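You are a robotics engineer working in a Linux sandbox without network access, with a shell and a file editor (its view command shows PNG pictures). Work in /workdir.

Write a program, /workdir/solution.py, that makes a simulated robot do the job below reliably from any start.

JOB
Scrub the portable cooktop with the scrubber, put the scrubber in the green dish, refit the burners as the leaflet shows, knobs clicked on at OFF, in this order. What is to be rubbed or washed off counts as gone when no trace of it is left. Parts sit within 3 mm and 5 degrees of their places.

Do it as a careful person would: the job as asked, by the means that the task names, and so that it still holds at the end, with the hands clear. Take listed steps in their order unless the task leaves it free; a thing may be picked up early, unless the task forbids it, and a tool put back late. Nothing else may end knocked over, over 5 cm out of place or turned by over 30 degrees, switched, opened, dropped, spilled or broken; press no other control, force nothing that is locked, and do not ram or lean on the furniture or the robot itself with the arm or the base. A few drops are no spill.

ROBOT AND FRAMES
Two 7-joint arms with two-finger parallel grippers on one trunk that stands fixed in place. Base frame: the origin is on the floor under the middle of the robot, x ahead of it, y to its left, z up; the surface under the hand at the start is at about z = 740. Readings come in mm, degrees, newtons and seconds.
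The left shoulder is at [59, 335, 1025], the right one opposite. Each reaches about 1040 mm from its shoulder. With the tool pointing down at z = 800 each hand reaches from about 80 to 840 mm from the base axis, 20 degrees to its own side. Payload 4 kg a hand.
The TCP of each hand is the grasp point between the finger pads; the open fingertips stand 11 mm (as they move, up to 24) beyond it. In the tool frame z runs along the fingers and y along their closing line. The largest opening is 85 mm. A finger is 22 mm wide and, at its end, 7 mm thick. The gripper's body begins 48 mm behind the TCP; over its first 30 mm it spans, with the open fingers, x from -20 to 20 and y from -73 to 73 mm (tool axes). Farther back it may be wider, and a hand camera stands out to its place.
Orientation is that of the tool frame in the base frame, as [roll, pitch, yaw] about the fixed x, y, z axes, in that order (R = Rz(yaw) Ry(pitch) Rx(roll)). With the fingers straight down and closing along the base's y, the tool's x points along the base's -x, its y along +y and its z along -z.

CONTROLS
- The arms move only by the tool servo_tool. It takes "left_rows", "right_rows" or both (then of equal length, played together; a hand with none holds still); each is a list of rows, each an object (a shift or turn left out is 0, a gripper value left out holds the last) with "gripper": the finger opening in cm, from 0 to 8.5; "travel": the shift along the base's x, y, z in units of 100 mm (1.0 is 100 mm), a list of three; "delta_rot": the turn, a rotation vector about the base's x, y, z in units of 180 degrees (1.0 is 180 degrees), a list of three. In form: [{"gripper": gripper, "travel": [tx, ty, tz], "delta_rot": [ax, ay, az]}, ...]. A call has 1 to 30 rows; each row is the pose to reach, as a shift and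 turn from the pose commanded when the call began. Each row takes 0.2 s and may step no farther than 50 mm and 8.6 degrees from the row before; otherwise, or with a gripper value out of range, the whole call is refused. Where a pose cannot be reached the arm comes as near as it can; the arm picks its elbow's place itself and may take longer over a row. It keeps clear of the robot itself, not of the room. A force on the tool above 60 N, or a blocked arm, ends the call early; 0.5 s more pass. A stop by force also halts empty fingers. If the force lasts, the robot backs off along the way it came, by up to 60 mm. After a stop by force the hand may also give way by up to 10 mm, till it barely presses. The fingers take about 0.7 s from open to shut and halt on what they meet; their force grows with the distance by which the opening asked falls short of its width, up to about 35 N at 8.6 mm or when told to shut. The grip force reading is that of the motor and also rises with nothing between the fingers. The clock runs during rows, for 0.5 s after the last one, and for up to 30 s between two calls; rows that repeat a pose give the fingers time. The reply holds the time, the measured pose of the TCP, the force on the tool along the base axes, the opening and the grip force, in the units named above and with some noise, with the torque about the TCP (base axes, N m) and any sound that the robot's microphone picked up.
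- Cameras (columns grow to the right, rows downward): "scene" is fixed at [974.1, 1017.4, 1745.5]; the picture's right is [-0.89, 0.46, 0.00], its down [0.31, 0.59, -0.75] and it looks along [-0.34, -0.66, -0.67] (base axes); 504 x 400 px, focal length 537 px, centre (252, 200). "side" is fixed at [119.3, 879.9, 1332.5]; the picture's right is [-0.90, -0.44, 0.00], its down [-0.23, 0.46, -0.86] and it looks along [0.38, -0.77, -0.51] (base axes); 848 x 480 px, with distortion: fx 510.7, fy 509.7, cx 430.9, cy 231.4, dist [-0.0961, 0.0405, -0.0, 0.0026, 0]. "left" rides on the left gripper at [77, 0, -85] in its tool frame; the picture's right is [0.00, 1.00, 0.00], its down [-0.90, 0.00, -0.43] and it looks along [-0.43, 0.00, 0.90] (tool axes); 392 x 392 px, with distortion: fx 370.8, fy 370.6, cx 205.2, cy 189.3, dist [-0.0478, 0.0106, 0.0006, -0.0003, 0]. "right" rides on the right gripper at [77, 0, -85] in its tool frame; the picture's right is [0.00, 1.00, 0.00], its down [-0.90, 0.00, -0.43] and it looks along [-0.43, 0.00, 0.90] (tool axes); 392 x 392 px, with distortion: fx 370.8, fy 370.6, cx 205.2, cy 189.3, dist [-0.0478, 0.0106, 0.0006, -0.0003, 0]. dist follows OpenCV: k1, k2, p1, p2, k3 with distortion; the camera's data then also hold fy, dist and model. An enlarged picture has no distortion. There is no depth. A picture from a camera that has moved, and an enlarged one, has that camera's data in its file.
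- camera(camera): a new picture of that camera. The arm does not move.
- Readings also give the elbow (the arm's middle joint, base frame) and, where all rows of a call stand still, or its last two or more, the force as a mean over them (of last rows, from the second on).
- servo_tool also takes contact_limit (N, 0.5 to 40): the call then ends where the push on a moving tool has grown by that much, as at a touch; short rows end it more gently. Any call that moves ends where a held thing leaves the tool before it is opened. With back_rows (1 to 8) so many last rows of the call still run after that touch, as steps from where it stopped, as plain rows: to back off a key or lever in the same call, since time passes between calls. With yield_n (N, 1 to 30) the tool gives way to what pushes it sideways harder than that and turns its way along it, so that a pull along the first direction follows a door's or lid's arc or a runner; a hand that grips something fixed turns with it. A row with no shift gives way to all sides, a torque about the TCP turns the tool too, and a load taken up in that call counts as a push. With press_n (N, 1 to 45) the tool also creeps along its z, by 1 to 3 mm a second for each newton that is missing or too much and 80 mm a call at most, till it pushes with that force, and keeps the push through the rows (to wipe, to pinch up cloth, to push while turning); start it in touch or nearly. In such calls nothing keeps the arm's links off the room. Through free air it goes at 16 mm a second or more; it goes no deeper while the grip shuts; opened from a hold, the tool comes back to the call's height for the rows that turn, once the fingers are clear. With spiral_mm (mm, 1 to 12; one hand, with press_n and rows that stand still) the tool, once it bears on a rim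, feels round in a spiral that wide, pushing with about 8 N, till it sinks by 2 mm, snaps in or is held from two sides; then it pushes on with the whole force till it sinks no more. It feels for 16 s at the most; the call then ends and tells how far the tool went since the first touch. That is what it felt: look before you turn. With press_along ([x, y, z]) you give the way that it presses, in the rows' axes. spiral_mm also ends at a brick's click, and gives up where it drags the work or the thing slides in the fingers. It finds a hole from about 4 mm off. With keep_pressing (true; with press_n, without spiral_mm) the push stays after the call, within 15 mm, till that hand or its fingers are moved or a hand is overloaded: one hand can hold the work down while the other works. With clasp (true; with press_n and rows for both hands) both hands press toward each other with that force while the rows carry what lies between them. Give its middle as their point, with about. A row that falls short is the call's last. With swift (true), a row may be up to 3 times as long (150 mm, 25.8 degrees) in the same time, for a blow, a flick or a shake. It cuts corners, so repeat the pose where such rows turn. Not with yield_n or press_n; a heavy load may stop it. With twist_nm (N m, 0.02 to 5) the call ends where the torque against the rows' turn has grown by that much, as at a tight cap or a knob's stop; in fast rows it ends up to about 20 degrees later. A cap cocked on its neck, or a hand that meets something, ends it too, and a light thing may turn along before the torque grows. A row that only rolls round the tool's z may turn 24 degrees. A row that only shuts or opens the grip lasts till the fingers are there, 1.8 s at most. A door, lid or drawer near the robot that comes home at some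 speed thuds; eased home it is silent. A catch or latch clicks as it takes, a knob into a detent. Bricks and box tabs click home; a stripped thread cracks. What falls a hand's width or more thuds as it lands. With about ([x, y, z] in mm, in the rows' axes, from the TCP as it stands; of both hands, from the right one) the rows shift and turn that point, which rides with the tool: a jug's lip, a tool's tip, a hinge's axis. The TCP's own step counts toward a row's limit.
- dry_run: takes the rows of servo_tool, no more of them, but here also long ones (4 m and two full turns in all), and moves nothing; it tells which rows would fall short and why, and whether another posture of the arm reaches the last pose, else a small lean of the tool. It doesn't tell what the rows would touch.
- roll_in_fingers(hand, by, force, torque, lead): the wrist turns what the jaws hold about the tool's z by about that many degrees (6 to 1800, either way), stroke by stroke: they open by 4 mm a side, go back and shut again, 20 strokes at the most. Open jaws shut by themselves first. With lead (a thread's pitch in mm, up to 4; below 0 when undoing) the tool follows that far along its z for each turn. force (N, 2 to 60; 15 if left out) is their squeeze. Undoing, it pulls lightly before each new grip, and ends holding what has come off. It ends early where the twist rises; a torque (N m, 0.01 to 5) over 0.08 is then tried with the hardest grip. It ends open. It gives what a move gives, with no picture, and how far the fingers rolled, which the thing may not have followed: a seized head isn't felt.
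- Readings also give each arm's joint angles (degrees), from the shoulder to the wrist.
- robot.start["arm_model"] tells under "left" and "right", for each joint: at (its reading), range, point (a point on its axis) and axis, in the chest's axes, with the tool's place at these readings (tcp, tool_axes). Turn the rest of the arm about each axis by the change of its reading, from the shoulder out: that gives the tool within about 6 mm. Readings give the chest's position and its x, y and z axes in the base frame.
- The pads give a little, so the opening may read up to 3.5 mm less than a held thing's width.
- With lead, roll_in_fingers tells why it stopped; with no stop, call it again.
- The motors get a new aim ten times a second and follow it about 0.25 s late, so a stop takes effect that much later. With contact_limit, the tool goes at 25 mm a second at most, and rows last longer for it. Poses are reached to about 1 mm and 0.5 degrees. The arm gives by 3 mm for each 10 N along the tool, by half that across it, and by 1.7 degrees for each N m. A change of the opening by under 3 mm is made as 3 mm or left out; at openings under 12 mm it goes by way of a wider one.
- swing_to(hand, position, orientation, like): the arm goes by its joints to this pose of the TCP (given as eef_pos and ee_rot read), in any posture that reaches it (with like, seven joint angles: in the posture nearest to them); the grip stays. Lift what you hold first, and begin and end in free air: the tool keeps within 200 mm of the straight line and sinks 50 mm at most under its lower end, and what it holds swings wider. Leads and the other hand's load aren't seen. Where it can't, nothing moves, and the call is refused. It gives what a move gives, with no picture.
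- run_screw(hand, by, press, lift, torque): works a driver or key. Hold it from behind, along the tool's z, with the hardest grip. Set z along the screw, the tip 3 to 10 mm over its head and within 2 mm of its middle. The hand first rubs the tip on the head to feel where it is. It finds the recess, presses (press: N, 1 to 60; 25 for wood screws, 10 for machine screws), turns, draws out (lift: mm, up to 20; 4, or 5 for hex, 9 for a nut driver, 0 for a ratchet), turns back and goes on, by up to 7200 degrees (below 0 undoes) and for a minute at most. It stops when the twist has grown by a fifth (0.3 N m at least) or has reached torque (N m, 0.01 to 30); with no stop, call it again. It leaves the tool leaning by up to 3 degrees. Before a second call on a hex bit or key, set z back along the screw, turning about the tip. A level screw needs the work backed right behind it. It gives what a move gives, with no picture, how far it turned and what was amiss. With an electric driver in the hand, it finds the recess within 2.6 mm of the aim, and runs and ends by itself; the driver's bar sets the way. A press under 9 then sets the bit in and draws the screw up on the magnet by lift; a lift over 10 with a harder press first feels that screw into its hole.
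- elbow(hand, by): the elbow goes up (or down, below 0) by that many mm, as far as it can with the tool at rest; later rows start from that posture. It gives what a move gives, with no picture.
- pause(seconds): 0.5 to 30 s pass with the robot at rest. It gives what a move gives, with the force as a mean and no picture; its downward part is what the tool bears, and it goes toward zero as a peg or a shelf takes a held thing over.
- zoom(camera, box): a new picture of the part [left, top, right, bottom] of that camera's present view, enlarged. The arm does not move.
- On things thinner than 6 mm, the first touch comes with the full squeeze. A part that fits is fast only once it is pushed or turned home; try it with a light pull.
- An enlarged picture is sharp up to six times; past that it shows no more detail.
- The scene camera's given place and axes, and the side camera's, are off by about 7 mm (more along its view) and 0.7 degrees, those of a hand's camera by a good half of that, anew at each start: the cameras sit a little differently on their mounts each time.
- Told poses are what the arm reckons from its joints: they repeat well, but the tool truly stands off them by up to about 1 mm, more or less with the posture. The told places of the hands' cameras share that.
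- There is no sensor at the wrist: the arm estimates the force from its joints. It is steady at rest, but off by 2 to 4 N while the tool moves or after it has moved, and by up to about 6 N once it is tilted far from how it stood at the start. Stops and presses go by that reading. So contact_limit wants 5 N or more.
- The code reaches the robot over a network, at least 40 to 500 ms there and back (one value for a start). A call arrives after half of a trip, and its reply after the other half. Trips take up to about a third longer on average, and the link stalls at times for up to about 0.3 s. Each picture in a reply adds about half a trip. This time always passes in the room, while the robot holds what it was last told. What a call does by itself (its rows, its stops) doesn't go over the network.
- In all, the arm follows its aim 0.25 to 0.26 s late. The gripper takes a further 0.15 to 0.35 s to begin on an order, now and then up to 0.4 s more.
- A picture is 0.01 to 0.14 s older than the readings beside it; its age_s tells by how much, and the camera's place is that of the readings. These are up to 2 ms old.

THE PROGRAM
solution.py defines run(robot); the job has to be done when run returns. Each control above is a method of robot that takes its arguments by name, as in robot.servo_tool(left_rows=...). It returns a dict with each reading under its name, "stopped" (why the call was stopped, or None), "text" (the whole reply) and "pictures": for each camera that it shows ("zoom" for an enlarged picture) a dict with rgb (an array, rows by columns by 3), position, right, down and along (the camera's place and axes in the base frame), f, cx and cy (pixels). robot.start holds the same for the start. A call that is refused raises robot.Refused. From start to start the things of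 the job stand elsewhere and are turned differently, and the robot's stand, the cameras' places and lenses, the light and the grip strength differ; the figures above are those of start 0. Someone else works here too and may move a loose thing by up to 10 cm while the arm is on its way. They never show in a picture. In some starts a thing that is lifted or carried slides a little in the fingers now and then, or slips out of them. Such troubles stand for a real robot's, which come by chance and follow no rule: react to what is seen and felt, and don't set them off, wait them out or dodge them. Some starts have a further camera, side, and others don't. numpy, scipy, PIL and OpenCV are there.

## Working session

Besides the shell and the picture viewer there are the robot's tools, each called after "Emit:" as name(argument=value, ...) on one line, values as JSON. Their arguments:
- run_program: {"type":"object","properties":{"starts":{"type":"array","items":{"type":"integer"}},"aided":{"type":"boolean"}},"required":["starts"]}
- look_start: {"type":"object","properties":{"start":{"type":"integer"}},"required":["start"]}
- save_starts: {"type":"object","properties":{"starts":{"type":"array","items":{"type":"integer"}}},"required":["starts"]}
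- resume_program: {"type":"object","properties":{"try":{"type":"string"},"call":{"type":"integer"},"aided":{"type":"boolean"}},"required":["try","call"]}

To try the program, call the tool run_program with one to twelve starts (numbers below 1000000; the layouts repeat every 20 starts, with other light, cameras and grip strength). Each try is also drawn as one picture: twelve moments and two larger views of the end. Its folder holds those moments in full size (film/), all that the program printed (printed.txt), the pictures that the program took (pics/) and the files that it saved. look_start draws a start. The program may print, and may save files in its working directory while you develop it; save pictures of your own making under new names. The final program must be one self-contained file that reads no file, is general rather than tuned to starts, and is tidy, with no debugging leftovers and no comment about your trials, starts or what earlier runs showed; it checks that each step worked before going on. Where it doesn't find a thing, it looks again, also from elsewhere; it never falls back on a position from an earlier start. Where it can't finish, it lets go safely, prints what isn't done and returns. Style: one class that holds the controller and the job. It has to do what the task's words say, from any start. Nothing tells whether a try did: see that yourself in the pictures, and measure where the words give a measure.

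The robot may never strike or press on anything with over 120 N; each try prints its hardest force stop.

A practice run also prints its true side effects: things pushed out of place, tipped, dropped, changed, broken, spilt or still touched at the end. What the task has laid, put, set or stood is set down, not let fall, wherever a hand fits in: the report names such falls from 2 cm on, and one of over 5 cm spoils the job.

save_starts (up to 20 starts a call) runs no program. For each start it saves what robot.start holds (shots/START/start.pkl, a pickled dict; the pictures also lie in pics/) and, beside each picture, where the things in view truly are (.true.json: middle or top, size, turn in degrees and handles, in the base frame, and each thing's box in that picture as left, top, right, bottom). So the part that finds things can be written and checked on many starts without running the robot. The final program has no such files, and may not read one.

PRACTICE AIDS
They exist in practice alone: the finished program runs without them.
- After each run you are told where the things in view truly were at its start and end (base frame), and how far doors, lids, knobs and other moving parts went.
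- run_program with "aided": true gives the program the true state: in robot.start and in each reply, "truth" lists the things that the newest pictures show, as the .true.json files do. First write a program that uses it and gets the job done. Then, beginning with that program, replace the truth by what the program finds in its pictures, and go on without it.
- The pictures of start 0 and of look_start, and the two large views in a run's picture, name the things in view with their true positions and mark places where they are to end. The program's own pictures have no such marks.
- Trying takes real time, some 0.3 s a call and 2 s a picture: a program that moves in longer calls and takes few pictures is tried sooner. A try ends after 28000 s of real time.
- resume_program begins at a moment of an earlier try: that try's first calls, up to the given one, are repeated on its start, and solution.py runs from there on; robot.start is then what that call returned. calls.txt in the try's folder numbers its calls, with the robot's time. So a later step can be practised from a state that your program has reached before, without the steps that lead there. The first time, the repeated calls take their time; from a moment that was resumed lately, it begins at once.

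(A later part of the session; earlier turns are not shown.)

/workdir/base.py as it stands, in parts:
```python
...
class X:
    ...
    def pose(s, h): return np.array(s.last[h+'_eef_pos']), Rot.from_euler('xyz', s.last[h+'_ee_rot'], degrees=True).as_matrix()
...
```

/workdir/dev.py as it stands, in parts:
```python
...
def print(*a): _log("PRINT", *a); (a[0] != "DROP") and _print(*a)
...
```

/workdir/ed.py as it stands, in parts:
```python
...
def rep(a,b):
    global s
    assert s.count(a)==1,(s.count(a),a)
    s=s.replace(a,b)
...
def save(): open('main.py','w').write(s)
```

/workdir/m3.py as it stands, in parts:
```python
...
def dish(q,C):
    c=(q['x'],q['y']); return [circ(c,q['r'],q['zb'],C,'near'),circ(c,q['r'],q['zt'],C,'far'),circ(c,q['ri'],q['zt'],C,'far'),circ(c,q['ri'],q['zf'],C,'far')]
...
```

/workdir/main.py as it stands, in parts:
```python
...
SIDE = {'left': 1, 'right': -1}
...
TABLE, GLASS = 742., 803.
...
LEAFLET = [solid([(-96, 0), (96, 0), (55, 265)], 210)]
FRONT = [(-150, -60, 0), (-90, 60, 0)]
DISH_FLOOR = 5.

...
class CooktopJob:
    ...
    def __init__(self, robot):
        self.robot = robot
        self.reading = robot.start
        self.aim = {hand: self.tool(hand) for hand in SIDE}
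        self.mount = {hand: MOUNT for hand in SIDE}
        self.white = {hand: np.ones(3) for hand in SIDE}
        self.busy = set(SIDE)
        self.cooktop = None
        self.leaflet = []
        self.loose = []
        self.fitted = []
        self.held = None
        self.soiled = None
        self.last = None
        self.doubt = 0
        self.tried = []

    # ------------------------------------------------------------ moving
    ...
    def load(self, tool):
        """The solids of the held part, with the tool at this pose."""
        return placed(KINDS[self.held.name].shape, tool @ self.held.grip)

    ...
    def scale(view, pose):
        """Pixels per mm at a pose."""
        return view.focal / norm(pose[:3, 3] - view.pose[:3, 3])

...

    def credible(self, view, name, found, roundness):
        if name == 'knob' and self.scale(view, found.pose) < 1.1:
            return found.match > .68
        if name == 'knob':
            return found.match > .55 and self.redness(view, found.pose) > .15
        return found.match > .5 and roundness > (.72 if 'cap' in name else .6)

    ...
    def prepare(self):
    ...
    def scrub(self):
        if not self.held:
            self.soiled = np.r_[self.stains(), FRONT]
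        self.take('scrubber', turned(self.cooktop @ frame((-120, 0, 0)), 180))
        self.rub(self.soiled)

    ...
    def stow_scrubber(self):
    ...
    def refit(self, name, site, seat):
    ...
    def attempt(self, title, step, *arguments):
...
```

```bash
cd /workdir && sed -n 800,1177p main.py
```

```text
        spots = self.spots(self.last)
        for some in (spots[:1], spots[1:]):
            suspects = [suspect for spot in some for suspect in self.suspects(self.look_over(spot), name)]
            for _ in range(min(3, len(suspects))):
                place = max(suspects, key=promise).place
                pose = self.examine(name, place)
                if pose is not None:
                    self.loose = [thing for thing in self.loose if apart(thing.pose, pose) > 20]
                    return Record(name=name, pose=pose)
                self.tried.append(place)
        self.doubt = 1
        raise RuntimeError(f'the {name} was not found')

    # ------------------------------------------------------------ taking and setting down

    def usual_grips(self, hand, name, seats):
        """The usual grips (the part's poses in the tool), each after the strain that it gives at the seats."""
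        return [(min(self.strain(hand, raised(seat, 40) @ inv(grip)) for seat in seats), grip)
                for grip in turned(KINDS[name].grip, 180 if name == 'knob' else 360)]

    def makeshift_grips(self, thing):
        """Grips from above across the round body of a part that has fallen over, each with its width."""
        sort = KINDS[thing.name]
        offset, width = ((sort.radius + sort.hole) / 2, sort.radius - sort.hole) if sort.hole else (0, 2 * sort.radius)
        floor = transform(thing.pose, sort.outline)[:, 2].min()
        shut, wide = (edges(fingers(opening), 4.)[0] for opening in (width, width + 22))
        for yaw, pitch in product(range(0, 360, 15), range(0, 360, 15)):
            tool = back(frame(yaw=yaw) @ frame((0, offset, sort.rim), pitch=pitch), fingertip(width) - 8)
            sunk = max(0, floor + 1 - transform(thing.pose @ tool, shut)[:, 2].min())
            if (thing.pose @ tool)[2, 2] < -.8 and sunk < 6 and distance(sort.shape, transform(tool, wide)).min() > 3:
                yield inv(back(tool, sunk)), width

    @staticmethod
    def crowding(name, grip, width, usual):
        """A cost for the want of room between a hand in a makeshift grip and one in the usual grip."""
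        points = transform(usual @ inv(grip), edges(gripper(width), 7)[0])
        return 10 * max(0, 15 - distance(gripper(KINDS[name].width + 22), points).min()) ** 2

    def plan_grasp(self, thing, seats):
        """The easiest hand, grip, width and pose of the part for taking it to one of the seats."""
        name, sort = thing.name, KINDS[thing.name]
        if thing.pose[2, 2] > np.cos(np.radians(50)):
            options = [(later, hand, grip, sort.width, pose) for hand in SIDE
                       for later, grip in self.usual_grips(hand, name, seats)
                       for pose in turned(thing.pose, sort.period)]
        else:
            later = {hand: min(later for later, _ in self.usual_grips(OTHER[hand], name, seats)) for hand in SIDE}
            options = []
            for grip, width in self.makeshift_grips(thing):
                crowding = min(self.crowding(name, grip, width, usual)
                               for usual in turned(sort.grip, min(sort.period, 180)))
                options += [(later[hand] + crowding, hand, grip, width, thing.pose) for hand in SIDE]
        obstacles = self.obstacles(but=thing)
        plans = [(later + self.cost(hand, pose @ inv(grip), width + 22, obstacles), hand, grip, width, pose)
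                 for later, hand, grip, width, pose in options if self.strain(hand, pose @ inv(grip)) < 1e5]
        if not plans:
            self.forget(thing)
            raise RuntimeError(f'the {name} is out of reach')
        return min(plans, key=lambda plan: plan[0])[1:]

    def hover(self, name, seats):
        """Get above the thing of this kind that lies nearest to the seats, following it if it has been moved."""
        thing = self.find(name, self.last)
        for _ in range(4):
            hand, grip, _, self.last = self.plan_grasp(thing, seats)
            self.travel(hand, back(self.last @ inv(grip), 125), OPEN)
            self.scan(self.look(hand))
            thing = self.find(name, self.last)
            if apart(thing.pose, self.last) < 20:
                break
        return thing

    def pick(self, name, seats):
        """Pick up a thing of this kind. After a drop or two misses it is no longer taken to stand upright."""
        self.doubt += 1
        self.last = seats[0] if self.doubt == 1 else self.last
        upright = self.doubt < 3
        thing = self.hover(name, seats) if upright else self.search(name)
        hand, grip, width, pose = self.plan_grasp(thing, seats)
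        self.last = pose
        self.travel(hand, back(pose @ inv(grip), 125), min(width + 22, OPEN))
        if not self.move(hand, back(pose @ inv(grip), 40)):
            raise RuntimeError(f'the way down to the {name} is blocked')
        view = self.look(hand, placed(self.bulk(name), pose))
        found = self.measure([view], name, [pose], (6, 6, 6, 0, 0, KINDS[name].spin))
        if found.match < (.45 if upright else .35) or norm(difference(found.pose, pose)[3:]) > 20:
            raise RuntimeError(f'the {name} is no longer where it was')
        pose = found.pose
        self.close_on(hand, name, pose @ inv(grip), width)
        self.forget(thing)
        self.doubt = 0
        self.held = Record(name=name, hand=hand, grip=grip, width=width, origin=pose, failures=0)
        self.move(hand, raised(self.aim[hand], 20), step=7)
        self.check_hold()

    def close_on(self, hand, name, goal, width):
        if not self.move(hand, goal, step=5, contact_limit=8) and (inv(goal) @ self.tool(hand))[2, 3] < -2.5:
            raise RuntimeError(f'the fingers met something beside the {name}')
        self.jaws(hand, 0)
        if abs(self.width(hand) - width) > 3.5:
            raise RuntimeError(f'the fingers did not close on the {name} as they should')

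    def hand_over(self):
        """Turn the top of a part in a makeshift grip towards the other hand, which takes it in the usual one."""
        held, sort = self.held, KINDS[self.held.name]
        giver, taker = held.hand, OTHER[held.hand]
        meeting = frame((470, self.cooktop[1, 3] / 2 + 60, 1020))
        lean = np.degrees(np.arccos(-held.grip[2, 2])) / 2
        plans = []
        for yaw, usual in product((90, -90), turned(sort.grip, min(sort.period, 180))):
            pose = meeting @ frame(roll=-SIDE[giver] * lean) @ frame(yaw=yaw) @ DOWN @ held.grip
            strain = self.strain(giver, pose @ inv(held.grip)) + self.strain(taker, pose @ inv(usual))
            crowding = self.crowding(held.name, held.grip, held.width, usual)
            plans.append((strain + crowding - 1e3 * pose[2, 2], pose, usual))
        _, pose, usual = min(plans, key=lambda plan: plan[0])
        self.travel(giver, pose @ inv(held.grip))
        self.busy.add(taker)
        try:
            for length in (110, 40):
                if not self.move(taker, back(pose @ inv(usual), length), width=min(sort.width + 22, OPEN)):
                    raise RuntimeError('the hands did not meet')
            view = self.look(taker, placed(self.bulk(held.name), pose))
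            self.check_hold()
            found = self.measure([view], held.name, [pose], (6, 6, 6, 6, 6, sort.spin), fineness=12,
                                 others=placed(fingers(held.width), self.tool(giver)))
            if found.match < .4:
                raise RuntimeError(f'the {held.name} is not seen in the fingers')
            if found.pose[:3, 0] @ pose[:3, 0] < 0:
                usual = usual @ frame(yaw=180)
            self.close_on(taker, held.name, found.pose @ inv(usual), sort.width)
            self.held = Record(name=held.name, hand=taker, grip=usual, width=sort.width, failures=0,
                               origin=self.cooktop @ frame((-120, 0, 0), 90))
        finally:
            free = OTHER[self.held.hand] if self.held else taker
            self.jaws(free, min(self.width(free) + 22, OPEN))
            self.move(free, back(self.aim[free], 90), step=20)
            self.park(free)
        self.check_hold()

    def take(self, name, seats):
        """Get a thing of this kind into the usual grip, unless it is there already."""
        if not self.held:
            self.pick(name, seats)
        if self.held.origin[2, 2] <= np.cos(np.radians(50)):
            self.hand_over()

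    def lose(self, pose):
        """Note that the part that is wanted next lies somewhere about this pose, any way up."""
        self.held, self.last, self.doubt, self.tried = None, pose, 2, []

    def check_hold(self):
        held = self.held
        if held and abs(self.width(held.hand) - held.width) > 4:
            self.lose(self.tool(held.hand) @ held.grip)
            raise RuntimeError(f'the {held.name} slipped out of the fingers')

    def measure_grip(self, view):
        """See how the held part sits in the fingers now."""
        shape, guess = KINDS[self.held.name].shape, view.tool @ self.held.grip
        found = self.fit([view], shape, [guess], (2.5, 1.5, 2.5, 0, .5, 0))
        slid = self.fit([view], shape, [guess], (12, .7, 12, 0, 24 * (self.held.name != 'scrubber'), 0))
        if slid.match > found.match + .05:
            found = slid
        if found.match < .4:
            raise RuntimeError(f'the {self.held.name} is not seen in the fingers')
        self.held.grip = inv(view.tool) @ found.pose

    def measure_site(self, view, shape, pose):
        """See where the place for the held part truly is."""
        return self.fit([view], shape, [pose], (4, 4, 1, 0, 0, 0), self.shapes(self.fitted) + self.load(view.tool))

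    def line_up(self, shape, site, seats):
        """Hold the part over its site and look at both. Gives the best of the seats (in the site's axes) as seen."""
        hand, name = self.held.hand, self.held.name
        obstacles = [part for part in self.obstacles() if apart(part[2], site) > 5]
        seat = min(seats, key=lambda seat: self.cost(hand, site @ seat @ inv(self.held.grip),
                                                    KINDS[name].width + 14, obstacles))
        self.travel(hand, raised(site @ seat, 38) @ inv(self.held.grip))
        view = self.look(hand, placed(shape, site) + self.load(self.tool(hand)))
        self.check_hold()
        self.measure_grip(view)
        found = self.measure_site(view, shape, site)
        return found.pose @ seat if found.match > .45 else None

    def lower(self, seat):
        """Lower the held part till it touches. Gives how far above the seat that is."""
        hand, goal = self.held.hand, seat @ inv(self.held.grip)
        self.move(hand, raised(goal, 15), step=15)
        self.check_hold()
        self.move(hand, raised(goal, -4), step=3, contact_limit=6)
        self.check_hold()
        return self.tool(hand)[2, 3] - goal[2, 3]

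    def press(self, **options):
        """Press the held knob down. True if it was heard to click on."""
        hand = self.held.hand
        self.play(hand, [self.aim[hand]] * 10, press_n=25, **options)
        return 'snap' in self.reading['text']

    def release(self):
        held, self.held = self.held, None
        self.jaws(held.hand, held.width + 14)
        self.rise(held.hand, 70)
        return held.hand

    def put_back(self):
        """Set the held part down where it came from."""
        held = self.held
        self.travel(held.hand, raised(held.origin, 38) @ inv(held.grip))
        self.lower(held.origin)
        self.release()
        self.lose(held.origin)

    def recover(self):
        """After a mishap: get the hands up and clear. A part that has failed twice is set down for a new grip."""
        for hand in self.busy:
            if not self.held:
                self.jaws(hand, min(self.width(hand) + 16, OPEN))
            self.rise(hand, np.clip(TRAVEL + 60 - self.tool(hand)[2, 3], 0, 150))
        self.check_hold()
        if self.held:
            self.held.failures += 1
            if self.held.failures >= 2:
                self.put_back()

    # ------------------------------------------------------------ the job

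    def prepare(self):
        for hand in sorted(self.busy, reverse=True):
            self.park(hand)
        self.find_cooktop('left')
        self.find_leaflet('left')
        for hand, side in SIDE.items():
            self.calibrate(hand)
            x, y = transform(self.cooktop, (-35, 0, 0))[:2]
            self.scan(self.look_over((x + 60, y + 360 * side)))

    def stains(self):
        """Points on the glass, in the cooktop's axes, that look soiled from several places (reflections shift)."""
        u, v = np.mgrid[-169:83, -184:185]
        points = np.dstack([u, v, 0 * u]).astype(float)
        soiled = distance(COOKTOP[1:] + IGNITERS, points.reshape(-1, 3)).reshape(u.shape) > 8
        front = soiled & (u < -55) & (abs(v) < 100)
        sightings = np.zeros(u.shape)
        hand = max(self.busy, default='right')
        for spot in ((-115, 40), (-115, -40), (-115, 0), (-70, 70), (-70, -70), (-160, 0)):
            view = self.look_at(hand, transform(self.cooktop, (*spot, 0)), 370)
            found = self.fit([view], COOKTOP, [self.cooktop], (4, 4, 2, 0, 0, 1))
            if found.match < .5:
                self.find_cooktop(hand)
                raise RuntimeError('the cooktop is not where it was')
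            self.cooktop = raised(found.pose, GLASS - found.pose[2, 3])
            pixels = self.project(view, transform(found.pose, points))
            seen = self.sample(view.beyond, pixels) > .99
            warm = self.sample(self.tones(view).warm, pixels)
            marks = (warm > .3) | (warm - median_filter(warm, 11) > .09)
            soiled &= ~seen | binary_dilation(marks)
            sightings += seen
            if sightings[front].min() >= 2:
                break
        return points[soiled & (sightings >= 2)]

    @staticmethod
    def lanes(stains):
        """A way to and fro over the stains and round them that keeps the pad on the glass, off burners and stems."""
        low, high = stains.min(0) - 20, stains.max(0) + 20
        ends = np.clip([low[0], high[0]], -153, 66)
        corners = []
        for index, u in enumerate(np.linspace(*ends, int(np.ptp(ends) / 15) + 2)):
            room = 100 - np.sqrt(max(0, 93 ** 2 - u ** 2))
            corners += [(u, v, 0) for v in np.clip([low[1], high[1]], -room, room)[::(-1) ** index]]
        return corners

    def rub(self, stains):
        """Rub the held scrubber over the stains, there and back."""
        hand, corners = self.held.hand, self.lanes(stains)
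        seat = min(turned(self.cooktop @ frame(corners[0]), 180),
                   key=lambda seat: self.cost(hand, seat @ inv(self.held.grip), 22, self.leaflet))
        self.travel(hand, raised(seat, 38) @ inv(self.held.grip))
        self.measure_grip(self.look(hand, self.load(self.tool(hand))))
        if abs(self.lower(seat)) > 5:
            raise RuntimeError('the scrubber did not come down on the glass')
        self.play(hand, [self.aim[hand]] * 3, press_n=15)
        stops = [frame(transform(self.cooktop, corner) - seat[:3, 3]) @ self.aim[hand]
                 for corner in corners + corners[-2::-1]]
        through = self.play(hand, [pose for a, b in zip(stops, stops[1:]) for pose in self.line(hand, a, b, 24)],
                            press_n=15)
        self.rise(hand, 40)
        self.check_hold()
        if not through:
            raise RuntimeError('the scrubbing was stopped')

    def scrub(self):
        if not self.held:
            self.soiled = np.r_[self.stains(), FRONT]
        self.take('scrubber', turned(self.cooktop @ frame((-120, 0, 0)), 180))
        self.rub(self.soiled)

    def check_glass(self):
        """With the scrubber out of the way, look for marks and scrub again while there are any."""
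        if self.held or self.doubt or len(self.stains()) >= 3:
            self.scrub()
            self.stow_scrubber()
            raise RuntimeError('marks were still seen on the glass')

    def stow_scrubber(self):
        dish = self.find('dish', self.cooktop)
        seats = turned(frame((0, 0, DISH_FLOOR)), 15)
        self.take('scrubber', [dish.pose @ seat for seat in seats])
        seat = self.line_up(KINDS['dish'].shape, dish.pose, seats)
        if seat is None:
            self.forget(dish)
            self.scan(self.look_over(dish.pose[:2, 3]))
            raise RuntimeError('the dish is no longer where it was')
        if abs(self.lower(seat)) > 6:
            raise RuntimeError('the scrubber did not come down on the floor of the dish')
        hand = self.release()
        self.confirm(hand, 'scrubber', seat, 10)

    def confirm(self, hand, name, seat, slack):
        """Check by a picture that the part that was let go sits on its seat."""
        view = self.look(hand, placed(self.bulk(name), seat))
        found = self.measure([view], name, [seat], (5, 5, 5, 0, 0, KINDS[name].spin))
        error = difference(found.pose, seat)
        if found.match < .4 or norm(error[:2]) > slack or abs(error[2]) > slack + 1 or abs(error[5]) > 2 * slack:
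            self.lose(seat)
            raise RuntimeError(f'the {name} does not sit as it should')
        return found.pose

    def refit(self, name, site, seat):
        shape, place = SITES[site]
        seats = turned(seat, KINDS[name].period)
        self.take(name, [self.cooktop @ place @ seat for seat in seats])
        hand = self.held.hand
        seat = self.line_up(shape, self.cooktop @ place, seats)
        if seat is None:
            self.find_cooktop(hand)
            raise RuntimeError(f'the {site} is not where it was')
        height = self.lower(seat)
        if name == 'knob':
            if not (self.press() or self.press(spiral_mm=2.5)):
                raise RuntimeError('the knob did not click on')
            seat[:2, 3] = (self.tool(hand) @ self.held.grip)[:2, 3]
        elif abs(height) > 2.5:
            raise RuntimeError(f'the {name} did not drop into its seat')
        self.release()
        self.fitted.append(Record(name=name, pose=self.confirm(hand, name, seat, 2)))

    def attempt(self, title, step, *arguments):
        for again in range(8):
            try:
                if again:
                    self.recover()
                step(*arguments)
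                return True
            except (RuntimeError, ValueError, cv2.error, self.robot.Refused) as trouble:
                print(f'{title}: {trouble}')
        return False

    def finish(self):
        """Put back whatever is still held, and take the hands away."""
        if self.held:
            self.put_back()
        for hand in list(self.busy):
            self.park(hand)

    def run(self):
        steps = [('look over the bench', self.prepare), ('scrub the cooktop', self.scrub),
                 ('put the scrubber in the dish', self.stow_scrubber), ('leave no marks', self.check_glass)]
        steps += [(f'fit the {name} on the {site}', self.refit, name, site, seat) for name, site, seat in ASSEMBLY]
        while steps and self.attempt(*steps[0]):
            steps.pop(0)
        self.attempt('take the hands away', self.finish)
        print('Not done: ' + '; '.join(step[0] for step in steps) if steps else 'The job is done.')


def run(robot):
    CooktopJob(robot).run()
```

```bash
cd /workdir && cat ed.py && cat build.sh && cat dev.py && ls shots | head -50 && python3 - <<'E'
import json,glob
zs={}
for f in glob.glob('shots/*/pics/*scene.true.json'):
    d=json.load(open(f))
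    things=d if isinstance(d,list) else d.get('things',d)
    for t in (things if isinstance(things,list) else []):
        zs.setdefault(t.get('name'),[]).append((t.get('top') or t.get('middle'))[2])
for k,v in zs.items(): print(k,len(v),min(v),max(v))
E
```

```text
s=open('main.py').read()
def rep(a,b):
    global s
    assert s.count(a)==1,(s.count(a),a)
    s=s.replace(a,b)
def between(a,b,new):
    global s
    i=s.index(a); j=s.index(b,i+1); s=s[:i]+new+s[j:]
def save(): open('main.py','w').write(s)
#!/bin/bash
cd /workdir; cat main.py dev.py > solution.py; python -c "import ast;ast.parse(open('solution.py').read())"


# ---- development wrapper (not part of the final program)
import pickle as _pk, sys as _sys, time as _time
_LOG = []
def heading(pose): return np.degrees(np.arctan2(-pose[0, 1], pose[1, 1]))
def _six(P): return [round(float(v), 1) for v in np.r_[P[:3, 3], Rotation.from_matrix(P[:3, :3]).as_euler('xyz', degrees=True)]]
def _log(*a): _LOG.append(' '.join(str(x) for x in a))
class _Rec:
    def __init__(s, robot): s.r = robot; s.start = robot.start; s.Refused = robot.Refused; s.calls = []
    def __getattr__(s, name):
        def call(**kw):
            try: r = getattr(s.r, name)(**kw)
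            except s.Refused as e:
                s.calls.append((name, kw, str(e))); _log(f'#{len(s.calls)}', name, 'REFUSED', e); raise
            c = dict(r); c['pictures'] = {k: {a: b for a, b in p.items() if a != 'rgb'} for k, p in r.get('pictures', {}).items()}
            s.calls.append((name, kw, c))
            who = '<'.join(_sys._getframe(i).f_code.co_name for i in range(2, 5))
            if name in ('servo_tool', 'swing_to'):
                h = kw.get('hand') or ('left' if 'left_rows' in kw else 'right')
                extra = [l[:150] for l in r['text'].split('\n') if not l.startswith(('t:', 'left_', 'right_', 'chest', 'left joints', 'right joints'))]
                _log(f'#{len(s.calls)}', r['t'], who, h[0], len(kw.get(h + '_rows', [])), r[h + '_eef_pos'], r[h + '_ee_rot'], 'F', r[h + '_contact_force'], 'w', r[h + '_width'], 'q', [int(q) for q in r[h + '_joint angles']], extra or '')
            elif name == 'zoom': _log(f'#{len(s.calls)} zoom', who, kw['box'])
            return r
        return call
def _wrap(name, show):
    f = getattr(CooktopJob, name)
    def g(self, *a, **k):
        r = f(self, *a, **k); show(self, a, r); return r
    setattr(CooktopJob, name, g)
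def _fit(s, a, r):
    who = [_sys._getframe(i).f_code.co_name for i in range(2, 6)]
    if 'scan' not in who and 'recognise' not in who: _log('    fit', who[0], who[1], _six(r.pose), 'd', _six(inv(a[2][0]) @ r.pose), 'match', round(float(r.match), 2))
_wrap('fit', _fit)
_wrap('scan', lambda s, a, r: _log('    loose', [(t.name, *np.round(t.pose[:3, 3]).astype(int).tolist(), int(heading(t.pose)), round(float(t.score), 2)) for t in s.loose]))
_wrap('calibrate', lambda s, a, r: _log('    CAL', a[0], _six(inv(MOUNT) @ s.mount[a[0]]), _six(s.cooktop), np.round(s.white[a[0]])))
_wrap('lower', lambda s, a, r: _log('    LOWER', s.held.name, round(float(r), 1), np.round(difference(s.tool(s.held.hand) @ s.held.grip, a[0]), 1).tolist()))
_wrap('stains', lambda s, a, r: _log('    STAINS', len(r), (r.min(0), r.max(0)) if len(r) else ''))
import copy as _copy
_SNAP = []
_dev = CooktopJob.develop
def _develop(self, view, picture, width):
    _SNAP.append(dict(n=len(self.robot.calls), who=_sys._getframe(2).f_code.co_name + '<' + _sys._getframe(3).f_code.co_name, view=_copy.deepcopy(vars(view)), width=width,
                      picture={k: v for k, v in picture.items() if k != 'rgb'}, state=_copy.deepcopy({k: v for k, v in vars(self).items() if k not in ('robot', 'reading', '_found', 'rng')})))
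    return _dev(self, view, picture, width)
CooktopJob.develop = _develop
_print = print
def print(*a): _log("PRINT", *a); (a[0] != "DROP") and _print(*a)
def run(robot):
    rec = _Rec(robot)
    try: CooktopJob(rec).run()
    finally:
        st = dict(robot.start); st['pictures'] = {k: {a: b for a, b in p.items() if a != 'rgb'} for k, p in st['pictures'].items()}
        _pk.dump(_SNAP, open('snap.pkl', 'wb')); _pk.dump((st, rec.calls), open('rec.pkl', 'wb')); open('log.txt', 'w').write('\n'.join(_LOG) + '\n')
0
1
10
11
12
13
14
15
16
17
18
19
2
3
4
5
6
7
8
9Traceback (most recent call last):
  File "<stdin>", line 7, in <module>
TypeError: 'NoneType' object is not subscriptable
```

```bash
cd /workdir && ls shots/0/pics; python3 -c "
import json;d=json.load(open('shots/0/pics/000_scene.true.json'));print(json.dumps(d)[:1500])"
```

```text
000_left.json
000_left.png
000_left.true.json
000_right.json
000_right.png
000_right.true.json
000_scene.json
000_scene.png
000_scene.true.json
000_side.json
000_side.png
000_side.true.json
{"time_s": 0.0, "things": [{"name": "scrubber", "centre": [472.0, -365.0, 762.0], "size": [50.0, 50.0, 45.0], "yaw": 135.0, "tilt": 0, "foot_top_z": [740.0, 785.0], "box": [188, 111, 204, 130]}, {"name": "portable cooktop", "centre": [562.0, 100.0, 783.0], "size": [378.0, 274.0, 87.0], "yaw": -90.0, "tilt": 0, "foot_top_z": [740.0, 827.0], "box": [163, 153, 316, 284]}, {"name": "green dish", "top": [683.0, -221.0, 749.0], "size": [68.0, 68.0], "yaw": -178.0}, {"name": "large burner head", "centre": [575.0, 497.0, 755.0], "size": [52.0, 52.0, 22.0], "yaw": -88.0, "tilt": 0, "foot_top_z": [744.0, 766.0], "box": [294, 325, 319, 350]}, {"name": "large burner cap", "centre": [578.0, 402.0, 752.0], "size": [56.0, 56.0, 16.0], "yaw": -88.0, "tilt": 0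, "foot_top_z": [744.0, 759.0], "box": [271, 295, 296, 318]}, {"name": "pan support", "centre": [458.0, 443.0, 771.0], "size": [144.0, 144.0, 54.0], "yaw": -88.0, "tilt": 0, "foot_top_z": [744.0, 798.0], "box": [306, 265, 372, 329]}, {"name": "small burner head", "centre": [594.0, -170.0, 755.0], "size": [40.0, 40.0, 22.0], "yaw": -90.0, "tilt": 0, "foot_top_z": [744.0, 766.0], "box": [176, 159, 190, 171]}, {"name": "small burner cap", "centre": [592.0, -247.0, 752.0], "size": [44.0, 44.0, 16.0], "yaw": -81.0, "tilt": 0, "foot_top_z": [744.0, 759.0], "box": [167, 147, 182, 157]}, {"name": "pan support", "centre": [475.0, -220.0, 771.0], "size": [144.0, 144.0, 54.0], "yaw": -90.0, "tilt": 0, "foot_top_z": [744.0, 798.0], "box": [190, 123,
```

```bash
cd /workdir && python3 - <<'E'
import json,glob
zs={}
for f in glob.glob('shots/*/pics/*.true.json'):
    for t in json.load(open(f))['things']:
        p=t.get('centre') or t.get('top')
        if p: zs.setdefault(t.get('name'),[]).append(p[2])
for k,v in zs.items(): print(k,len(v),min(v),max(v))
E
```

```text
scrubber 80 762.0 766.0
portable cooktop 80 783.0 783.0
green dish 152 749.0 752.0
large burner head 80 755.0 755.0
large burner cap 80 752.0 752.0
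pan support 160 771.0 771.0
small burner head 80 755.0 755.0
small burner cap 80 752.0 752.0
burner knob 160 754.0 758.0
scrubber tray 80 745.0 745.0
knob tray 72 745.0 745.0
portable cooktop leaflet 52 873.0 873.0
```

```bash
cd /workdir && cp main.py main_v6.py && python3 - <<'E'
exec(open('ed.py').read())
rep("""FRONT = [(-150, -60, 0), (-90, 60, 0)]
""","""FRONT = [(-150, -60, 0), (-90, 60, 0)]  # the open glass between the knobs, scrubbed even where it looks clean
""")
rep("""        self.busy = set(SIDE)
        self.cooktop = None
        self.leaflet = []
        self.loose = []
        self.fitted = []
        self.held = None
        self.soiled = None
        self.last = None
        self.doubt = 0
        self.tried = []
""","""        self.busy = set(SIDE)  # the arms that are not parked
        self.cooktop = None
        self.leaflet = []
        self.loose = []
        self.fitted = []
        self.held = None
        self.soiled = None
        self.last = None  # where the part that is wanted was last seen
        self.doubt = 0  # how often it has been gone for in vain
        self.tried = []  # the places where it was looked for in vain
""")
rep("""    def credible(self, view, name, found, roundness):
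        if name == 'knob' and self.scale(view, found.pose) < 1.1:
            return found.match > .68
""","""    def credible(self, view, name, found, roundness):
        \"\"\"Whether a fit is to be believed. From afar a knob's mark doesn't show, and a bare burner is much like it.\"\"\"
        if name == 'knob' and self.scale(view, found.pose) < 1.1:
            return found.match > .68 and found.pose[2, 3] < GLASS - 10
""")
rep("""            raise RuntimeError('the scrubber did not come down on the glass')
""","""            raise RuntimeError('the scrubber did not come down on the glass')
        self.held.origin = seat
""")
rep("""    def prepare(self):
""","""    def prepare(self):
        \"\"\"Find the cooktop and the leaflet, gauge both hand cameras, and note what lies on either side.\"\"\"
""")
rep("""    def scrub(self):
""","""    def scrub(self):
        \"\"\"See where the glass is soiled, take the scrubber and rub there.\"\"\"
""")
rep("""    def stow_scrubber(self):
""","""    def stow_scrubber(self):
        \"\"\"Set the scrubber down in the middle of the green dish.\"\"\"
""")
rep("""    def refit(self, name, site, seat):
""","""    def refit(self, name, site, seat):
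        \"\"\"Take a part to its site and lower it into its seat. A knob is pressed on till it clicks.\"\"\"
""")
rep("""    def attempt(self, title, step, *arguments):
""","""    def attempt(self, title, step, *arguments):
        \"\"\"Do a step, and after a mishap recover and do it again. True once it has worked.\"\"\"
""")
rep("""        self.attempt('take the hands away', self.finish)
        print('Not done: ' + '; '.join(step[0] for step in steps) if steps else 'The job is done.')
""","""        closing = ('take the hands away', self.finish)
        if not self.attempt(*closing):
            steps.append(closing)
        print('Not done: ' + '; '.join(step[0] for step in steps) if steps else 'The job is done.')
""")
save()
E
awk 'length>120{print FILENAME": "FNR": "length}' main.py; python3 -m pyflakes main.py 2>&1 | head; diff main_v6.py main.py
```

```text
python3.13: No module named pyflakes
218c218
< FRONT = [(-150, -60, 0), (-90, 60, 0)]
---
> FRONT = [(-150, -60, 0), (-90, 60, 0)]  # the open glass between the knobs, scrubbed even where it looks clean
239c239
<         self.busy = set(SIDE)
---
>         self.busy = set(SIDE)  # the arms that are not parked
246,248c246,248
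<         self.last = None
<         self.doubt = 0
<         self.tried = []
---
>         self.last = None  # where the part that is wanted was last seen
>         self.doubt = 0  # how often it has been gone for in vain
>         self.tried = []  # the places where it was looked for in vain
692a693
>         """Whether a fit is to be believed. From afar a knob's mark doesn't show, and a bare burner is much like it."""
694c695
<             return found.match > .68
---
>             return found.match > .68 and found.pose[2, 3] < GLASS - 10
1027a1029
>         """Find the cooktop and the leaflet, gauge both hand cameras, and note what lies on either side."""
1081a1084
>         self.held.origin = seat
1092a1096
>         """See where the glass is soiled, take the scrubber and rub there."""
1105a1110
>         """Set the scrubber down in the middle of the green dish."""
1129a1135
>         """Take a part to its site and lower it into its seat. A knob is pressed on till it clicks."""
1148a1155
>         """Do a step, and after a mishap recover and do it again. True once it has worked."""
1172c1179,1181
<         self.attempt('take the hands away', self.finish)
---
>         closing = ('take the hands away', self.finish)
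>         if not self.attempt(*closing):
>             steps.append(closing)
```

```bash
cd /workdir && cp main.py solution.py && python3 -c "import solution" && cmp main.py solution.py && md5sum solution.py
```

```text
44fa3187d395e793e847e0851cf1f779  solution.py
```

Emit:
run_program(starts=[140,141,143,144,145,146,147,148])

```text
start 140: the program ran to its end; ended at 536 s after 287 calls; force stops 0; side effects: none; picture: runs/021_start140/film.png
truly, at the start (base frame, mm): scrubber middle [472.0, -365.0, 762.0], turned 135.0 degrees; portable cooktop middle [562.0, 100.0, 783.0], turned -90.0 degrees; green dish top [683.0, -221.0, 749.0], turned -178.0 degrees; large burner head middle [575.0, 497.0, 755.0], turned -88.0 degrees; large burner cap middle [578.0, 402.0, 752.0], turned -88.0 degrees; pan support middle [458.0, 443.0, 771.0], turned -88.0 degrees; small burner head middle [594.0, -170.0, 755.0], turned -90.0 degrees; small burner cap middle [592.0, -247.0, 752.0], turned -81.0 degrees; pan support middle [475.0, -220.0, 771.0], turned -90.0 degrees; burner knob middle [658.0, 494.0, 758.0], turned -123.0 degrees; burner knob middle [669.0, 368.0, 758.0], turned -152.0 degrees; knob tray middle [545.0, 445.0, 745.0], turned -88.0 degrees; scrubber tray middle [562.0, -220.0, 745.0], turned -90.0 degrees; green dish middle [683.0, -221.0, 752.0], turned -178.0 degrees
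truly, at the end (base frame, mm): scrubber middle [683.0, -220.0, 771.0], turned 105.0 degrees; portable cooktop middle [562.0, 100.0, 783.0], turned -90.0 degrees; green dish top [683.0, -221.0, 749.0], turned -178.0 degrees; large burner head middle [596.0, 200.0, 822.0], turned -118.0 degrees; large burner cap middle [596.0, 200.0, 835.0], turned -104.0 degrees; pan support middle [596.0, 199.0, 830.0], turned -90.0 degrees; small burner cap middle [596.0, 0.0, 835.0], turned -82.0 degrees; pan support middle [597.0, 0.0, 830.0], turned 0.0 degrees; burner knob middle [466.0, -45.0, 820.0], turned -90.0 degrees; burner knob middle [466.0, 245.0, 820.0], turned -90.0 degrees; knob tray middle [545.0, 445.0, 745.0], turned -88.0 degrees; scrubber tray middle [562.0, -220.0, 745.0], turned -90.0 degrees; green dish middle [683.0, -221.0, 752.0], turned -178.0 degrees
fit the small head on the small burner: the small head is no longer where it was
fit the support on the small burner: the support slipped out of the fingers
The job is done.

start 141: the program ran to its end; ended at 573 s after 302 calls; force stops 0; side effects: none; picture: runs/021_start141/film.png
truly, at the start (base frame, mm): scrubber middle [504.0, -355.0, 766.0], turned -13.0 degrees; portable cooktop middle [459.0, 67.0, 783.0], turned -91.0 degrees; green dish top [506.0, -216.0, 749.0], turned -92.0 degrees; large burner head middle [444.0, 440.0, 755.0], turned -90.0 degrees; large burner cap middle [444.0, 345.0, 752.0], turned -90.0 degrees; pan support middle [325.0, 390.0, 771.0], turned -90.0 degrees; small burner head middle [426.0, -228.0, 755.0], turned -91.0 degrees; small burner cap middle [424.0, -323.0, 752.0], turned -91.0 degrees; pan support middle [306.0, -276.0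, 771.0], turned -91.0 degrees; burner knob middle [558.0, 557.0, 754.0], turned -89.0 degrees; burner knob middle [515.0, 371.0, 758.0], turned -65.0 degrees; green dish middle [506.0, -216.0, 752.0], turned -92.0 degrees; knob tray middle [412.0, 390.0, 745.0], turned -90.0 degrees; scrubber tray middle [393.0, -278.0, 745.0], turned -91.0 degrees
truly, at the end (base frame, mm): scrubber middle [507.0, -216.0, 771.0], turned -76.0 degrees; portable cooktop middle [459.0, 67.0, 783.0], turned -91.0 degrees; green dish top [506.0, -216.0, 749.0], turned -92.0 degrees; large burner head middle [494.0, 166.0, 822.0], turned -121.0 degrees; large burner cap middle [494.0, 166.0, 835.0], turned -91.0 degrees; pan support middle [491.0, -35.0, 830.0], turned -91.0 degrees; small burner head middle [492.0, -34.0, 822.0], turned -92.0 degrees; small burner cap middle [492.0, -34.0, 835.0], turned -78.0 degrees; pan support middle [495.0, 166.0, 830.0], turned -91.0 degrees; burner knob middle [361.0, -77.0, 820.0], turned -91.0 degrees; burner knob middle [364.0, 213.0, 820.0], turned -91.0 degrees; knob tray middle [412.0, 390.0, 745.0], turned -90.0 degrees; scrubber tray middle [393.0, -278.0, 745.0], turned -91.0 degrees; green dish middle [506.0, -216.0, 752.0], turned -92.0 degrees
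fit the large cap on the large burner: the large cap slipped out of the fingers
The job is done.

start 143: the program ran to its end; ended at 523 s after 294 calls; force stops 0; side effects: none; picture: runs/021_start143/film.png
truly, at the start (base frame, mm): scrubber middle [535.0, -392.0, 766.0], turned -50.0 degrees; portable cooktop middle [379.0, 12.0, 783.0], turned 89.0 degrees; green dish top [522.0, -273.0, 749.0], turned -94.0 degrees; large burner head middle [430.0, 400.0, 755.0], turned -94.0 degrees; large burner cap middle [424.0, 305.0, 752.0], turned -94.0 degrees; pan support middle [308.0, 357.0, 771.0], turned -94.0 degrees; small burner head middle [434.0, -271.0, 755.0], turned -94.0 degrees; small burner cap middle [427.0, -366.0, 752.0], turned -94.0 degrees; pan support middle [312.0, -312.0, 771.0], turned -94.0 degrees; burner knob middle [542.0, 414.0, 758.0], turned 143.0 degrees; burner knob middle [507.0, 333.0, 758.0], turned -135.0 degrees; portable cooktop leaflet middle [754.0, 45.0, 873.0], turned -102.0 degrees; knob tray middle [395.0, 352.0, 745.0], turned -94.0 degrees; green dish middle [522.0, -273.0, 752.0], turned -94.0 degrees; scrubber tray middle [399.0, -319.0, 745.0], turned -94.0 degrees
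truly, at the end (base frame, mm): scrubber middle [523.0, -273.0, 771.0], turned -75.0 degrees; portable cooktop middle [379.0, 12.0, 783.0], turned 89.0 degrees; green dish top [522.0, -273.0, 749.0], turned -94.0 degrees; large burner head middle [343.0, -88.0, 822.0], turned -155.0 degrees; large burner cap middle [342.0, -88.0, 835.0], turned -140.0 degrees; pan support middle [343.0, -87.0, 830.0], turned 179.0 degrees; small burner head middle [348.0, 113.0, 822.0], turned -90.0 degrees; small burner cap middle [348.0, 113.0, 835.0], turned -81.0 degrees; pan support middle [348.0, 112.0, 830.0], turned 178.0 degrees; burner knob middle [479.0, 154.0, 820.0], turned 89.0 degrees; burner knob middle [472.0, -136.0, 820.0], turned 89.0 degrees; green dish middle [522.0, -273.0, 752.0], turned -94.0 degrees; scrubber tray middle [399.0, -319.0, 745.0], turned -94.0 degrees; knob tray middle [395.0, 352.0, 745.0], turned -94.0 degrees
The job is done.

start 144: the program ran to its end; ended at 469 s after 267 calls; force stops 0; side effects: none; picture: runs/021_start144/film.png
truly, at the start (base frame, mm): scrubber middle [551.0, -380.0, 762.0], turned -97.0 degrees; portable cooktop middle [447.0, 112.0, 783.0], turned -87.0 degrees; green dish top [582.0, -165.0, 749.0], turned -90.0 degrees; large burner head middle [494.0, 490.0, 755.0], turned -90.0 degrees; large burner cap middle [494.0, 395.0, 752.0], turned -90.0 degrees; pan support middle [375.0, 440.0, 771.0], turned -90.0 degrees; small burner head middle [494.0, -170.0, 755.0], turned -90.0 degrees; small burner cap middle [511.0, -250.0, 752.0], turned -117.0 degrees; pan support middle [375.0, -220.0, 771.0], turned -90.0 degrees; burner knob middle [526.0, 625.0, 754.0], turned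 123.0 degrees; burner knob middle [607.0, 414.0, 758.0], turned 142.0 degrees; scrubber tray middle [462.0, -220.0, 745.0], turned -90.0 degrees; green dish middle [582.0, -165.0, 752.0], turned -90.0 degrees; knob tray middle [462.0, 440.0, 745.0], turned -90.0 degrees
truly, at the end (base frame, mm): scrubber middle [582.0, -165.0, 771.0], turned -75.0 degrees; portable cooktop middle [447.0, 112.0, 783.0], turned -87.0 degrees; green dish top [582.0, -165.0, 749.0], turned -90.0 degrees; large burner head middle [478.0, 214.0, 822.0], turned -115.0 degrees; large burner cap middle [477.0, 214.0, 835.0], turned -117.0 degrees; pan support middle [477.0, 214.0, 830.0], turned -87.0 degrees; small burner head middle [487.0, 14.0, 822.0], turned -87.0 degrees; small burner cap middle [487.0, 14.0, 835.0], turned -114.0 degrees; pan support middle [487.0, 14.0, 830.0], turned -87.0 degrees; burner knob middle [358.0, -37.0, 820.0], turned -87.0 degrees; burner knob middle [345.0, 253.0, 820.0], turned -88.0 degrees; knob tray middle [462.0, 440.0, 745.0], turned -90.0 degrees; scrubber tray middle [462.0, -220.0, 745.0], turned -90.0 degrees; green dish middle [582.0, -165.0, 752.0], turned -90.0 degrees
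fit the knob on the large stem: the knob is no longer where it was
The job is done.

start 145: the program ran to its end; ended at 498 s after 285 calls; force stops 0; side effects: none; picture: runs/021_start145/film.png
truly, at the start (base frame, mm): scrubber middle [535.0, -418.0, 762.0], turned 7.0 degrees; portable cooktop middle [413.0, 106.0, 783.0], turned -91.0 degrees; green dish top [582.0, -165.0, 749.0], turned -90.0 degrees; large burner head middle [494.0, 490.0, 755.0], turned -90.0 degrees; large burner cap middle [494.0, 395.0, 752.0], turned -90.0 degrees; pan support middle [375.0, 440.0, 771.0], turned -90.0 degrees; small burner head middle [498.0, -196.0, 755.0], turned 131.0 degrees; small burner cap middle [494.0, -265.0, 752.0], turned -90.0 degrees; pan support middle [375.0, -220.0, 771.0], turned -90.0 degrees; burner knob middle [579.0, 439.0, 758.0], turned -178.0 degrees; burner knob middle [693.0, 376.0, 754.0], turned -146.0 degrees; scrubber tray middle [462.0, -220.0, 745.0], turned -90.0 degrees; green dish middle [582.0, -165.0, 752.0], turned -90.0 degrees
truly, at the end (base frame, mm): scrubber middle [582.0, -165.0, 771.0], turned 105.0 degrees; portable cooktop middle [413.0, 106.0, 783.0], turned -91.0 degrees; green dish top [582.0, -165.0, 749.0], turned -90.0 degrees; large burner head middle [449.0, 204.0, 822.0], turned -121.0 degrees; large burner cap middle [449.0, 204.0, 835.0], turned -89.0 degrees; pan support middle [448.0, 205.0, 830.0], turned -91.0 degrees; small burner head middle [445.0, 6.0, 822.0], turned 100.0 degrees; small burner cap middle [445.0, 5.0, 835.0], turned -91.0 degrees; pan support middle [445.0, 4.0, 830.0], turned -91.0 degrees; burner knob middle [320.0, 253.0, 820.0], turned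 -91.0 degrees; burner knob middle [314.0, -37.0, 820.0], turned -91.0 degrees; knob tray middle [462.0, 440.0, 745.0], turned -90.0 degrees; scrubber tray middle [462.0, -220.0, 745.0], turned -90.0 degrees; green dish middle [582.0, -165.0, 752.0], turned -90.0 degrees
fit the large cap on the large burner: the large cap is no longer where it was
fit the large cap on the large burner: the large cap slipped out of the fingers
The job is done.

start 146: the program ran to its end; ended at 442 s after 251 calls; force stops 0; side effects: none; picture: runs/021_start146/film.png
truly, at the start (base frame, mm): scrubber middle [448.0, -458.0, 762.0], turned -91.0 degrees; portable cooktop middle [480.0, 56.0, 783.0], turned -89.0 degrees; green dish top [582.0, -215.0, 749.0], turned -90.0 degrees; large burner head middle [493.0, 413.0, 755.0], turned 4.0 degrees; large burner cap middle [481.0, 340.0, 752.0], turned -88.0 degrees; pan support middle [360.0, 380.0, 771.0], turned -88.0 degrees; small burner head middle [494.0, -220.0, 755.0], turned -90.0 degrees; small burner cap middle [510.0, -327.0, 752.0], turned 42.0 degrees; pan support middle [375.0, -270.0, 771.0], turned -90.0 degrees; burner knob middle [587.0, 478.0, 758.0], turned 70.0 degrees; burner knob middle [594.0, 319.0, 758.0], turned 39.0 degrees; knob tray middle [447.0, 384.0, 745.0], turned -88.0 degrees; portable cooktop leaflet middle [794.0, 118.0, 873.0], turned -101.0 degrees; scrubber tray middle [462.0, -270.0, 745.0], turned -90.0 degrees; green dish middle [582.0, -215.0, 752.0], turned -90.0 degrees
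truly, at the end (base frame, mm): scrubber middle [583.0, -214.0, 771.0], turned -75.0 degrees; portable cooktop middle [480.0, 56.0, 783.0], turned -89.0 degrees; large burner head middle [513.0, 157.0, 822.0], turned -55.0 degrees; large burner cap middle [513.0, 158.0, 835.0], turned -102.0 degrees; pan support middle [513.0, 156.0, 830.0], turned -89.0 degrees; small burner cap middle [517.0, -44.0, 835.0], turned 58.0 degrees; pan support middle [515.0, -43.0, 830.0], turned -89.0 degrees; burner knob middle [387.0, -90.0, 820.0], turned -89.0 degrees; burner knob middle [382.0, 200.0, 820.0], turned -89.0 degrees; knob tray middle [447.0, 384.0, 745.0], turned -88.0 degrees; scrubber tray middle [462.0, -270.0, 745.0], turned -90.0 degrees; green dish middle [582.0, -215.0, 752.0], turned -90.0 degrees
The job is done.

start 147: the program ran to its end; ended at 627 s after 338 calls; force stops 0; side effects: none; picture: runs/021_start147/film.png
truly, at the start (base frame, mm): scrubber middle [692.0, -385.0, 762.0], turned -46.0 degrees; portable cooktop middle [484.0, 109.0, 783.0], turned -85.0 degrees; green dish top [632.0, -165.0, 749.0], turned -90.0 degrees; large burner head middle [549.0, 496.0, 755.0], turned -95.0 degrees; large burner cap middle [541.0, 401.0, 752.0], turned -95.0 degrees; pan support middle [421.0, 424.0, 771.0], turned 0.0 degrees; small burner head middle [544.0, -170.0, 755.0], turned -90.0 degrees; small burner cap middle [544.0, -265.0, 752.0], turned -90.0 degrees; pan support middle [425.0, -220.0, 771.0], turned -90.0 degrees; burner knob middle [638.0, 524.0, 758.0], turned -133.0 degrees; burner knob middle [655.0, 370.0, 758.0], turned 38.0 degrees; scrubber tray middle [512.0, -220.0, 745.0], turned -90.0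 degrees; knob tray middle [513.0, 449.0, 745.0], turned -95.0 degrees; green dish middle [632.0, -165.0, 752.0], turned -90.0 degrees; portable cooktop leaflet middle [841.0, 95.0, 873.0], turned -83.0 degrees
truly, at the end (base frame, mm): scrubber middle [631.0, -165.0, 771.0], turned -75.0 degrees; portable cooktop middle [484.0, 109.0, 783.0], turned -85.0 degrees; green dish top [632.0, -165.0, 749.0], turned -90.0 degrees; large burner head middle [510.0, 212.0, 822.0], turned -124.0 degrees; large burner cap middle [510.0, 212.0, 835.0], turned -120.0 degrees; pan support middle [509.0, 211.0, 830.0], turned 5.0 degrees; small burner head middle [528.0, 12.0, 822.0], turned -84.0 degrees; small burner cap middle [527.0, 12.0, 835.0], turned -3.0 degrees; pan support middle [528.0, 12.0, 830.0], turned -85.0 degrees; burner knob middle [402.0, -44.0, 820.0], turned -85.0 degrees; burner knob middle [376.0, 244.0, 820.0], turned -85.0 degrees; knob tray middle [513.0, 449.0, 745.0], turned -95.0 degrees; scrubber tray middle [512.0, -220.0, 745.0], turned -90.0 degrees; green dish middle [632.0, -165.0, 752.0], turned -90.0 degrees
fit the large head on the large burner: the large head is no longer where it was
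fit the small cap on the small burner: the small cap slipped out of the fingers
The job is done.

start 148: the program ran to its end; ended at 420 s after 267 calls; force stops 0; side effects: none; picture: runs/021_start148/film.png
truly, at the start (base frame, mm): scrubber middle [586.0, -359.0, 766.0], turned 15.0 degrees; portable cooktop middle [471.0, 10.0, 783.0], turned -88.0 degrees; green dish top [589.0, -266.0, 749.0], turned -88.0 degrees; large burner head middle [505.0, 399.0, 755.0], turned 90.0 degrees; large burner cap middle [505.0, 281.0, 752.0], turned 41.0 degrees; pan support middle [378.0, 345.0, 771.0], turned -92.0 degrees; small burner head middle [501.0, -274.0, 755.0], turned -88.0 degrees; small burner cap middle [512.0, -357.0, 752.0], turned -14.0 degrees; pan support middle [384.0, -329.0, 771.0], turned -88.0 degrees; burner knob middle [597.0, 402.0, 758.0], turned 126.0 degrees; burner knob middle [601.0, 314.0, 758.0], turned 125.0 degrees; scrubber tray middle [471.0, -326.0, 745.0], turned -88.0 degrees; green dish middle [589.0, -266.0, 752.0], turned -88.0 degrees
truly, at the end (base frame, mm): scrubber middle [588.0, -266.0, 771.0], turned 105.0 degrees; portable cooktop middle [471.0, 10.0, 783.0], turned -88.0 degrees; green dish top [589.0, -266.0, 749.0], turned -88.0 degrees; large burner head middle [501.0, 111.0, 822.0], turned 44.0 degrees; large burner cap middle [502.0, 110.0, 835.0], turned 56.0 degrees; pan support middle [501.0, 110.0, 830.0], turned -88.0 degrees; small burner head middle [508.0, -89.0, 822.0], turned -86.0 degrees; small burner cap middle [508.0, -89.0, 835.0], turned 3.0 degrees; pan support middle [508.0, -90.0, 830.0], turned 2.0 degrees; burner knob middle [370.0, 152.0, 820.0],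 turned -89.0 degrees; burner knob middle [379.0, -138.0, 820.0], turned -88.0 degrees; scrubber tray middle [471.0, -326.0, 745.0], turned -88.0 degrees; knob tray middle [465.0, 342.0, 745.0], turned -92.0 degrees; green dish middle [589.0, -266.0, 752.0], turned -88.0 degrees
fit the large cap on the large burner: the large cap did not drop into its seat
The job is done.
```

```bash
cd /workdir && ls runs/021_start140 runs/021_start140/film && cat runs/021_start140/printed.txt && head -5 runs/021_start140/calls.txt
```

```text
runs/021_start140:
calls.txt
film
film.png
pics
printed.txt
solution.py

runs/021_start140/film:
00_0s.png
01_26s.png
02_49s.png
03_79s.png
04_102s.png
05_130s.png
06_166s.png
07_211s.png
08_265s.png
09_354s.png
10_448s.png
11_536s.png
fit the small head on the small burner: the small head is no longer where it was
fit the support on the small burner: the support slipped out of the fingers
The job is done.
1 3.5 s swing_to
2 7.3 s swing_to
3 10.4 s servo_tool
4 11.7 s pause
5 11.9 s zoom
```

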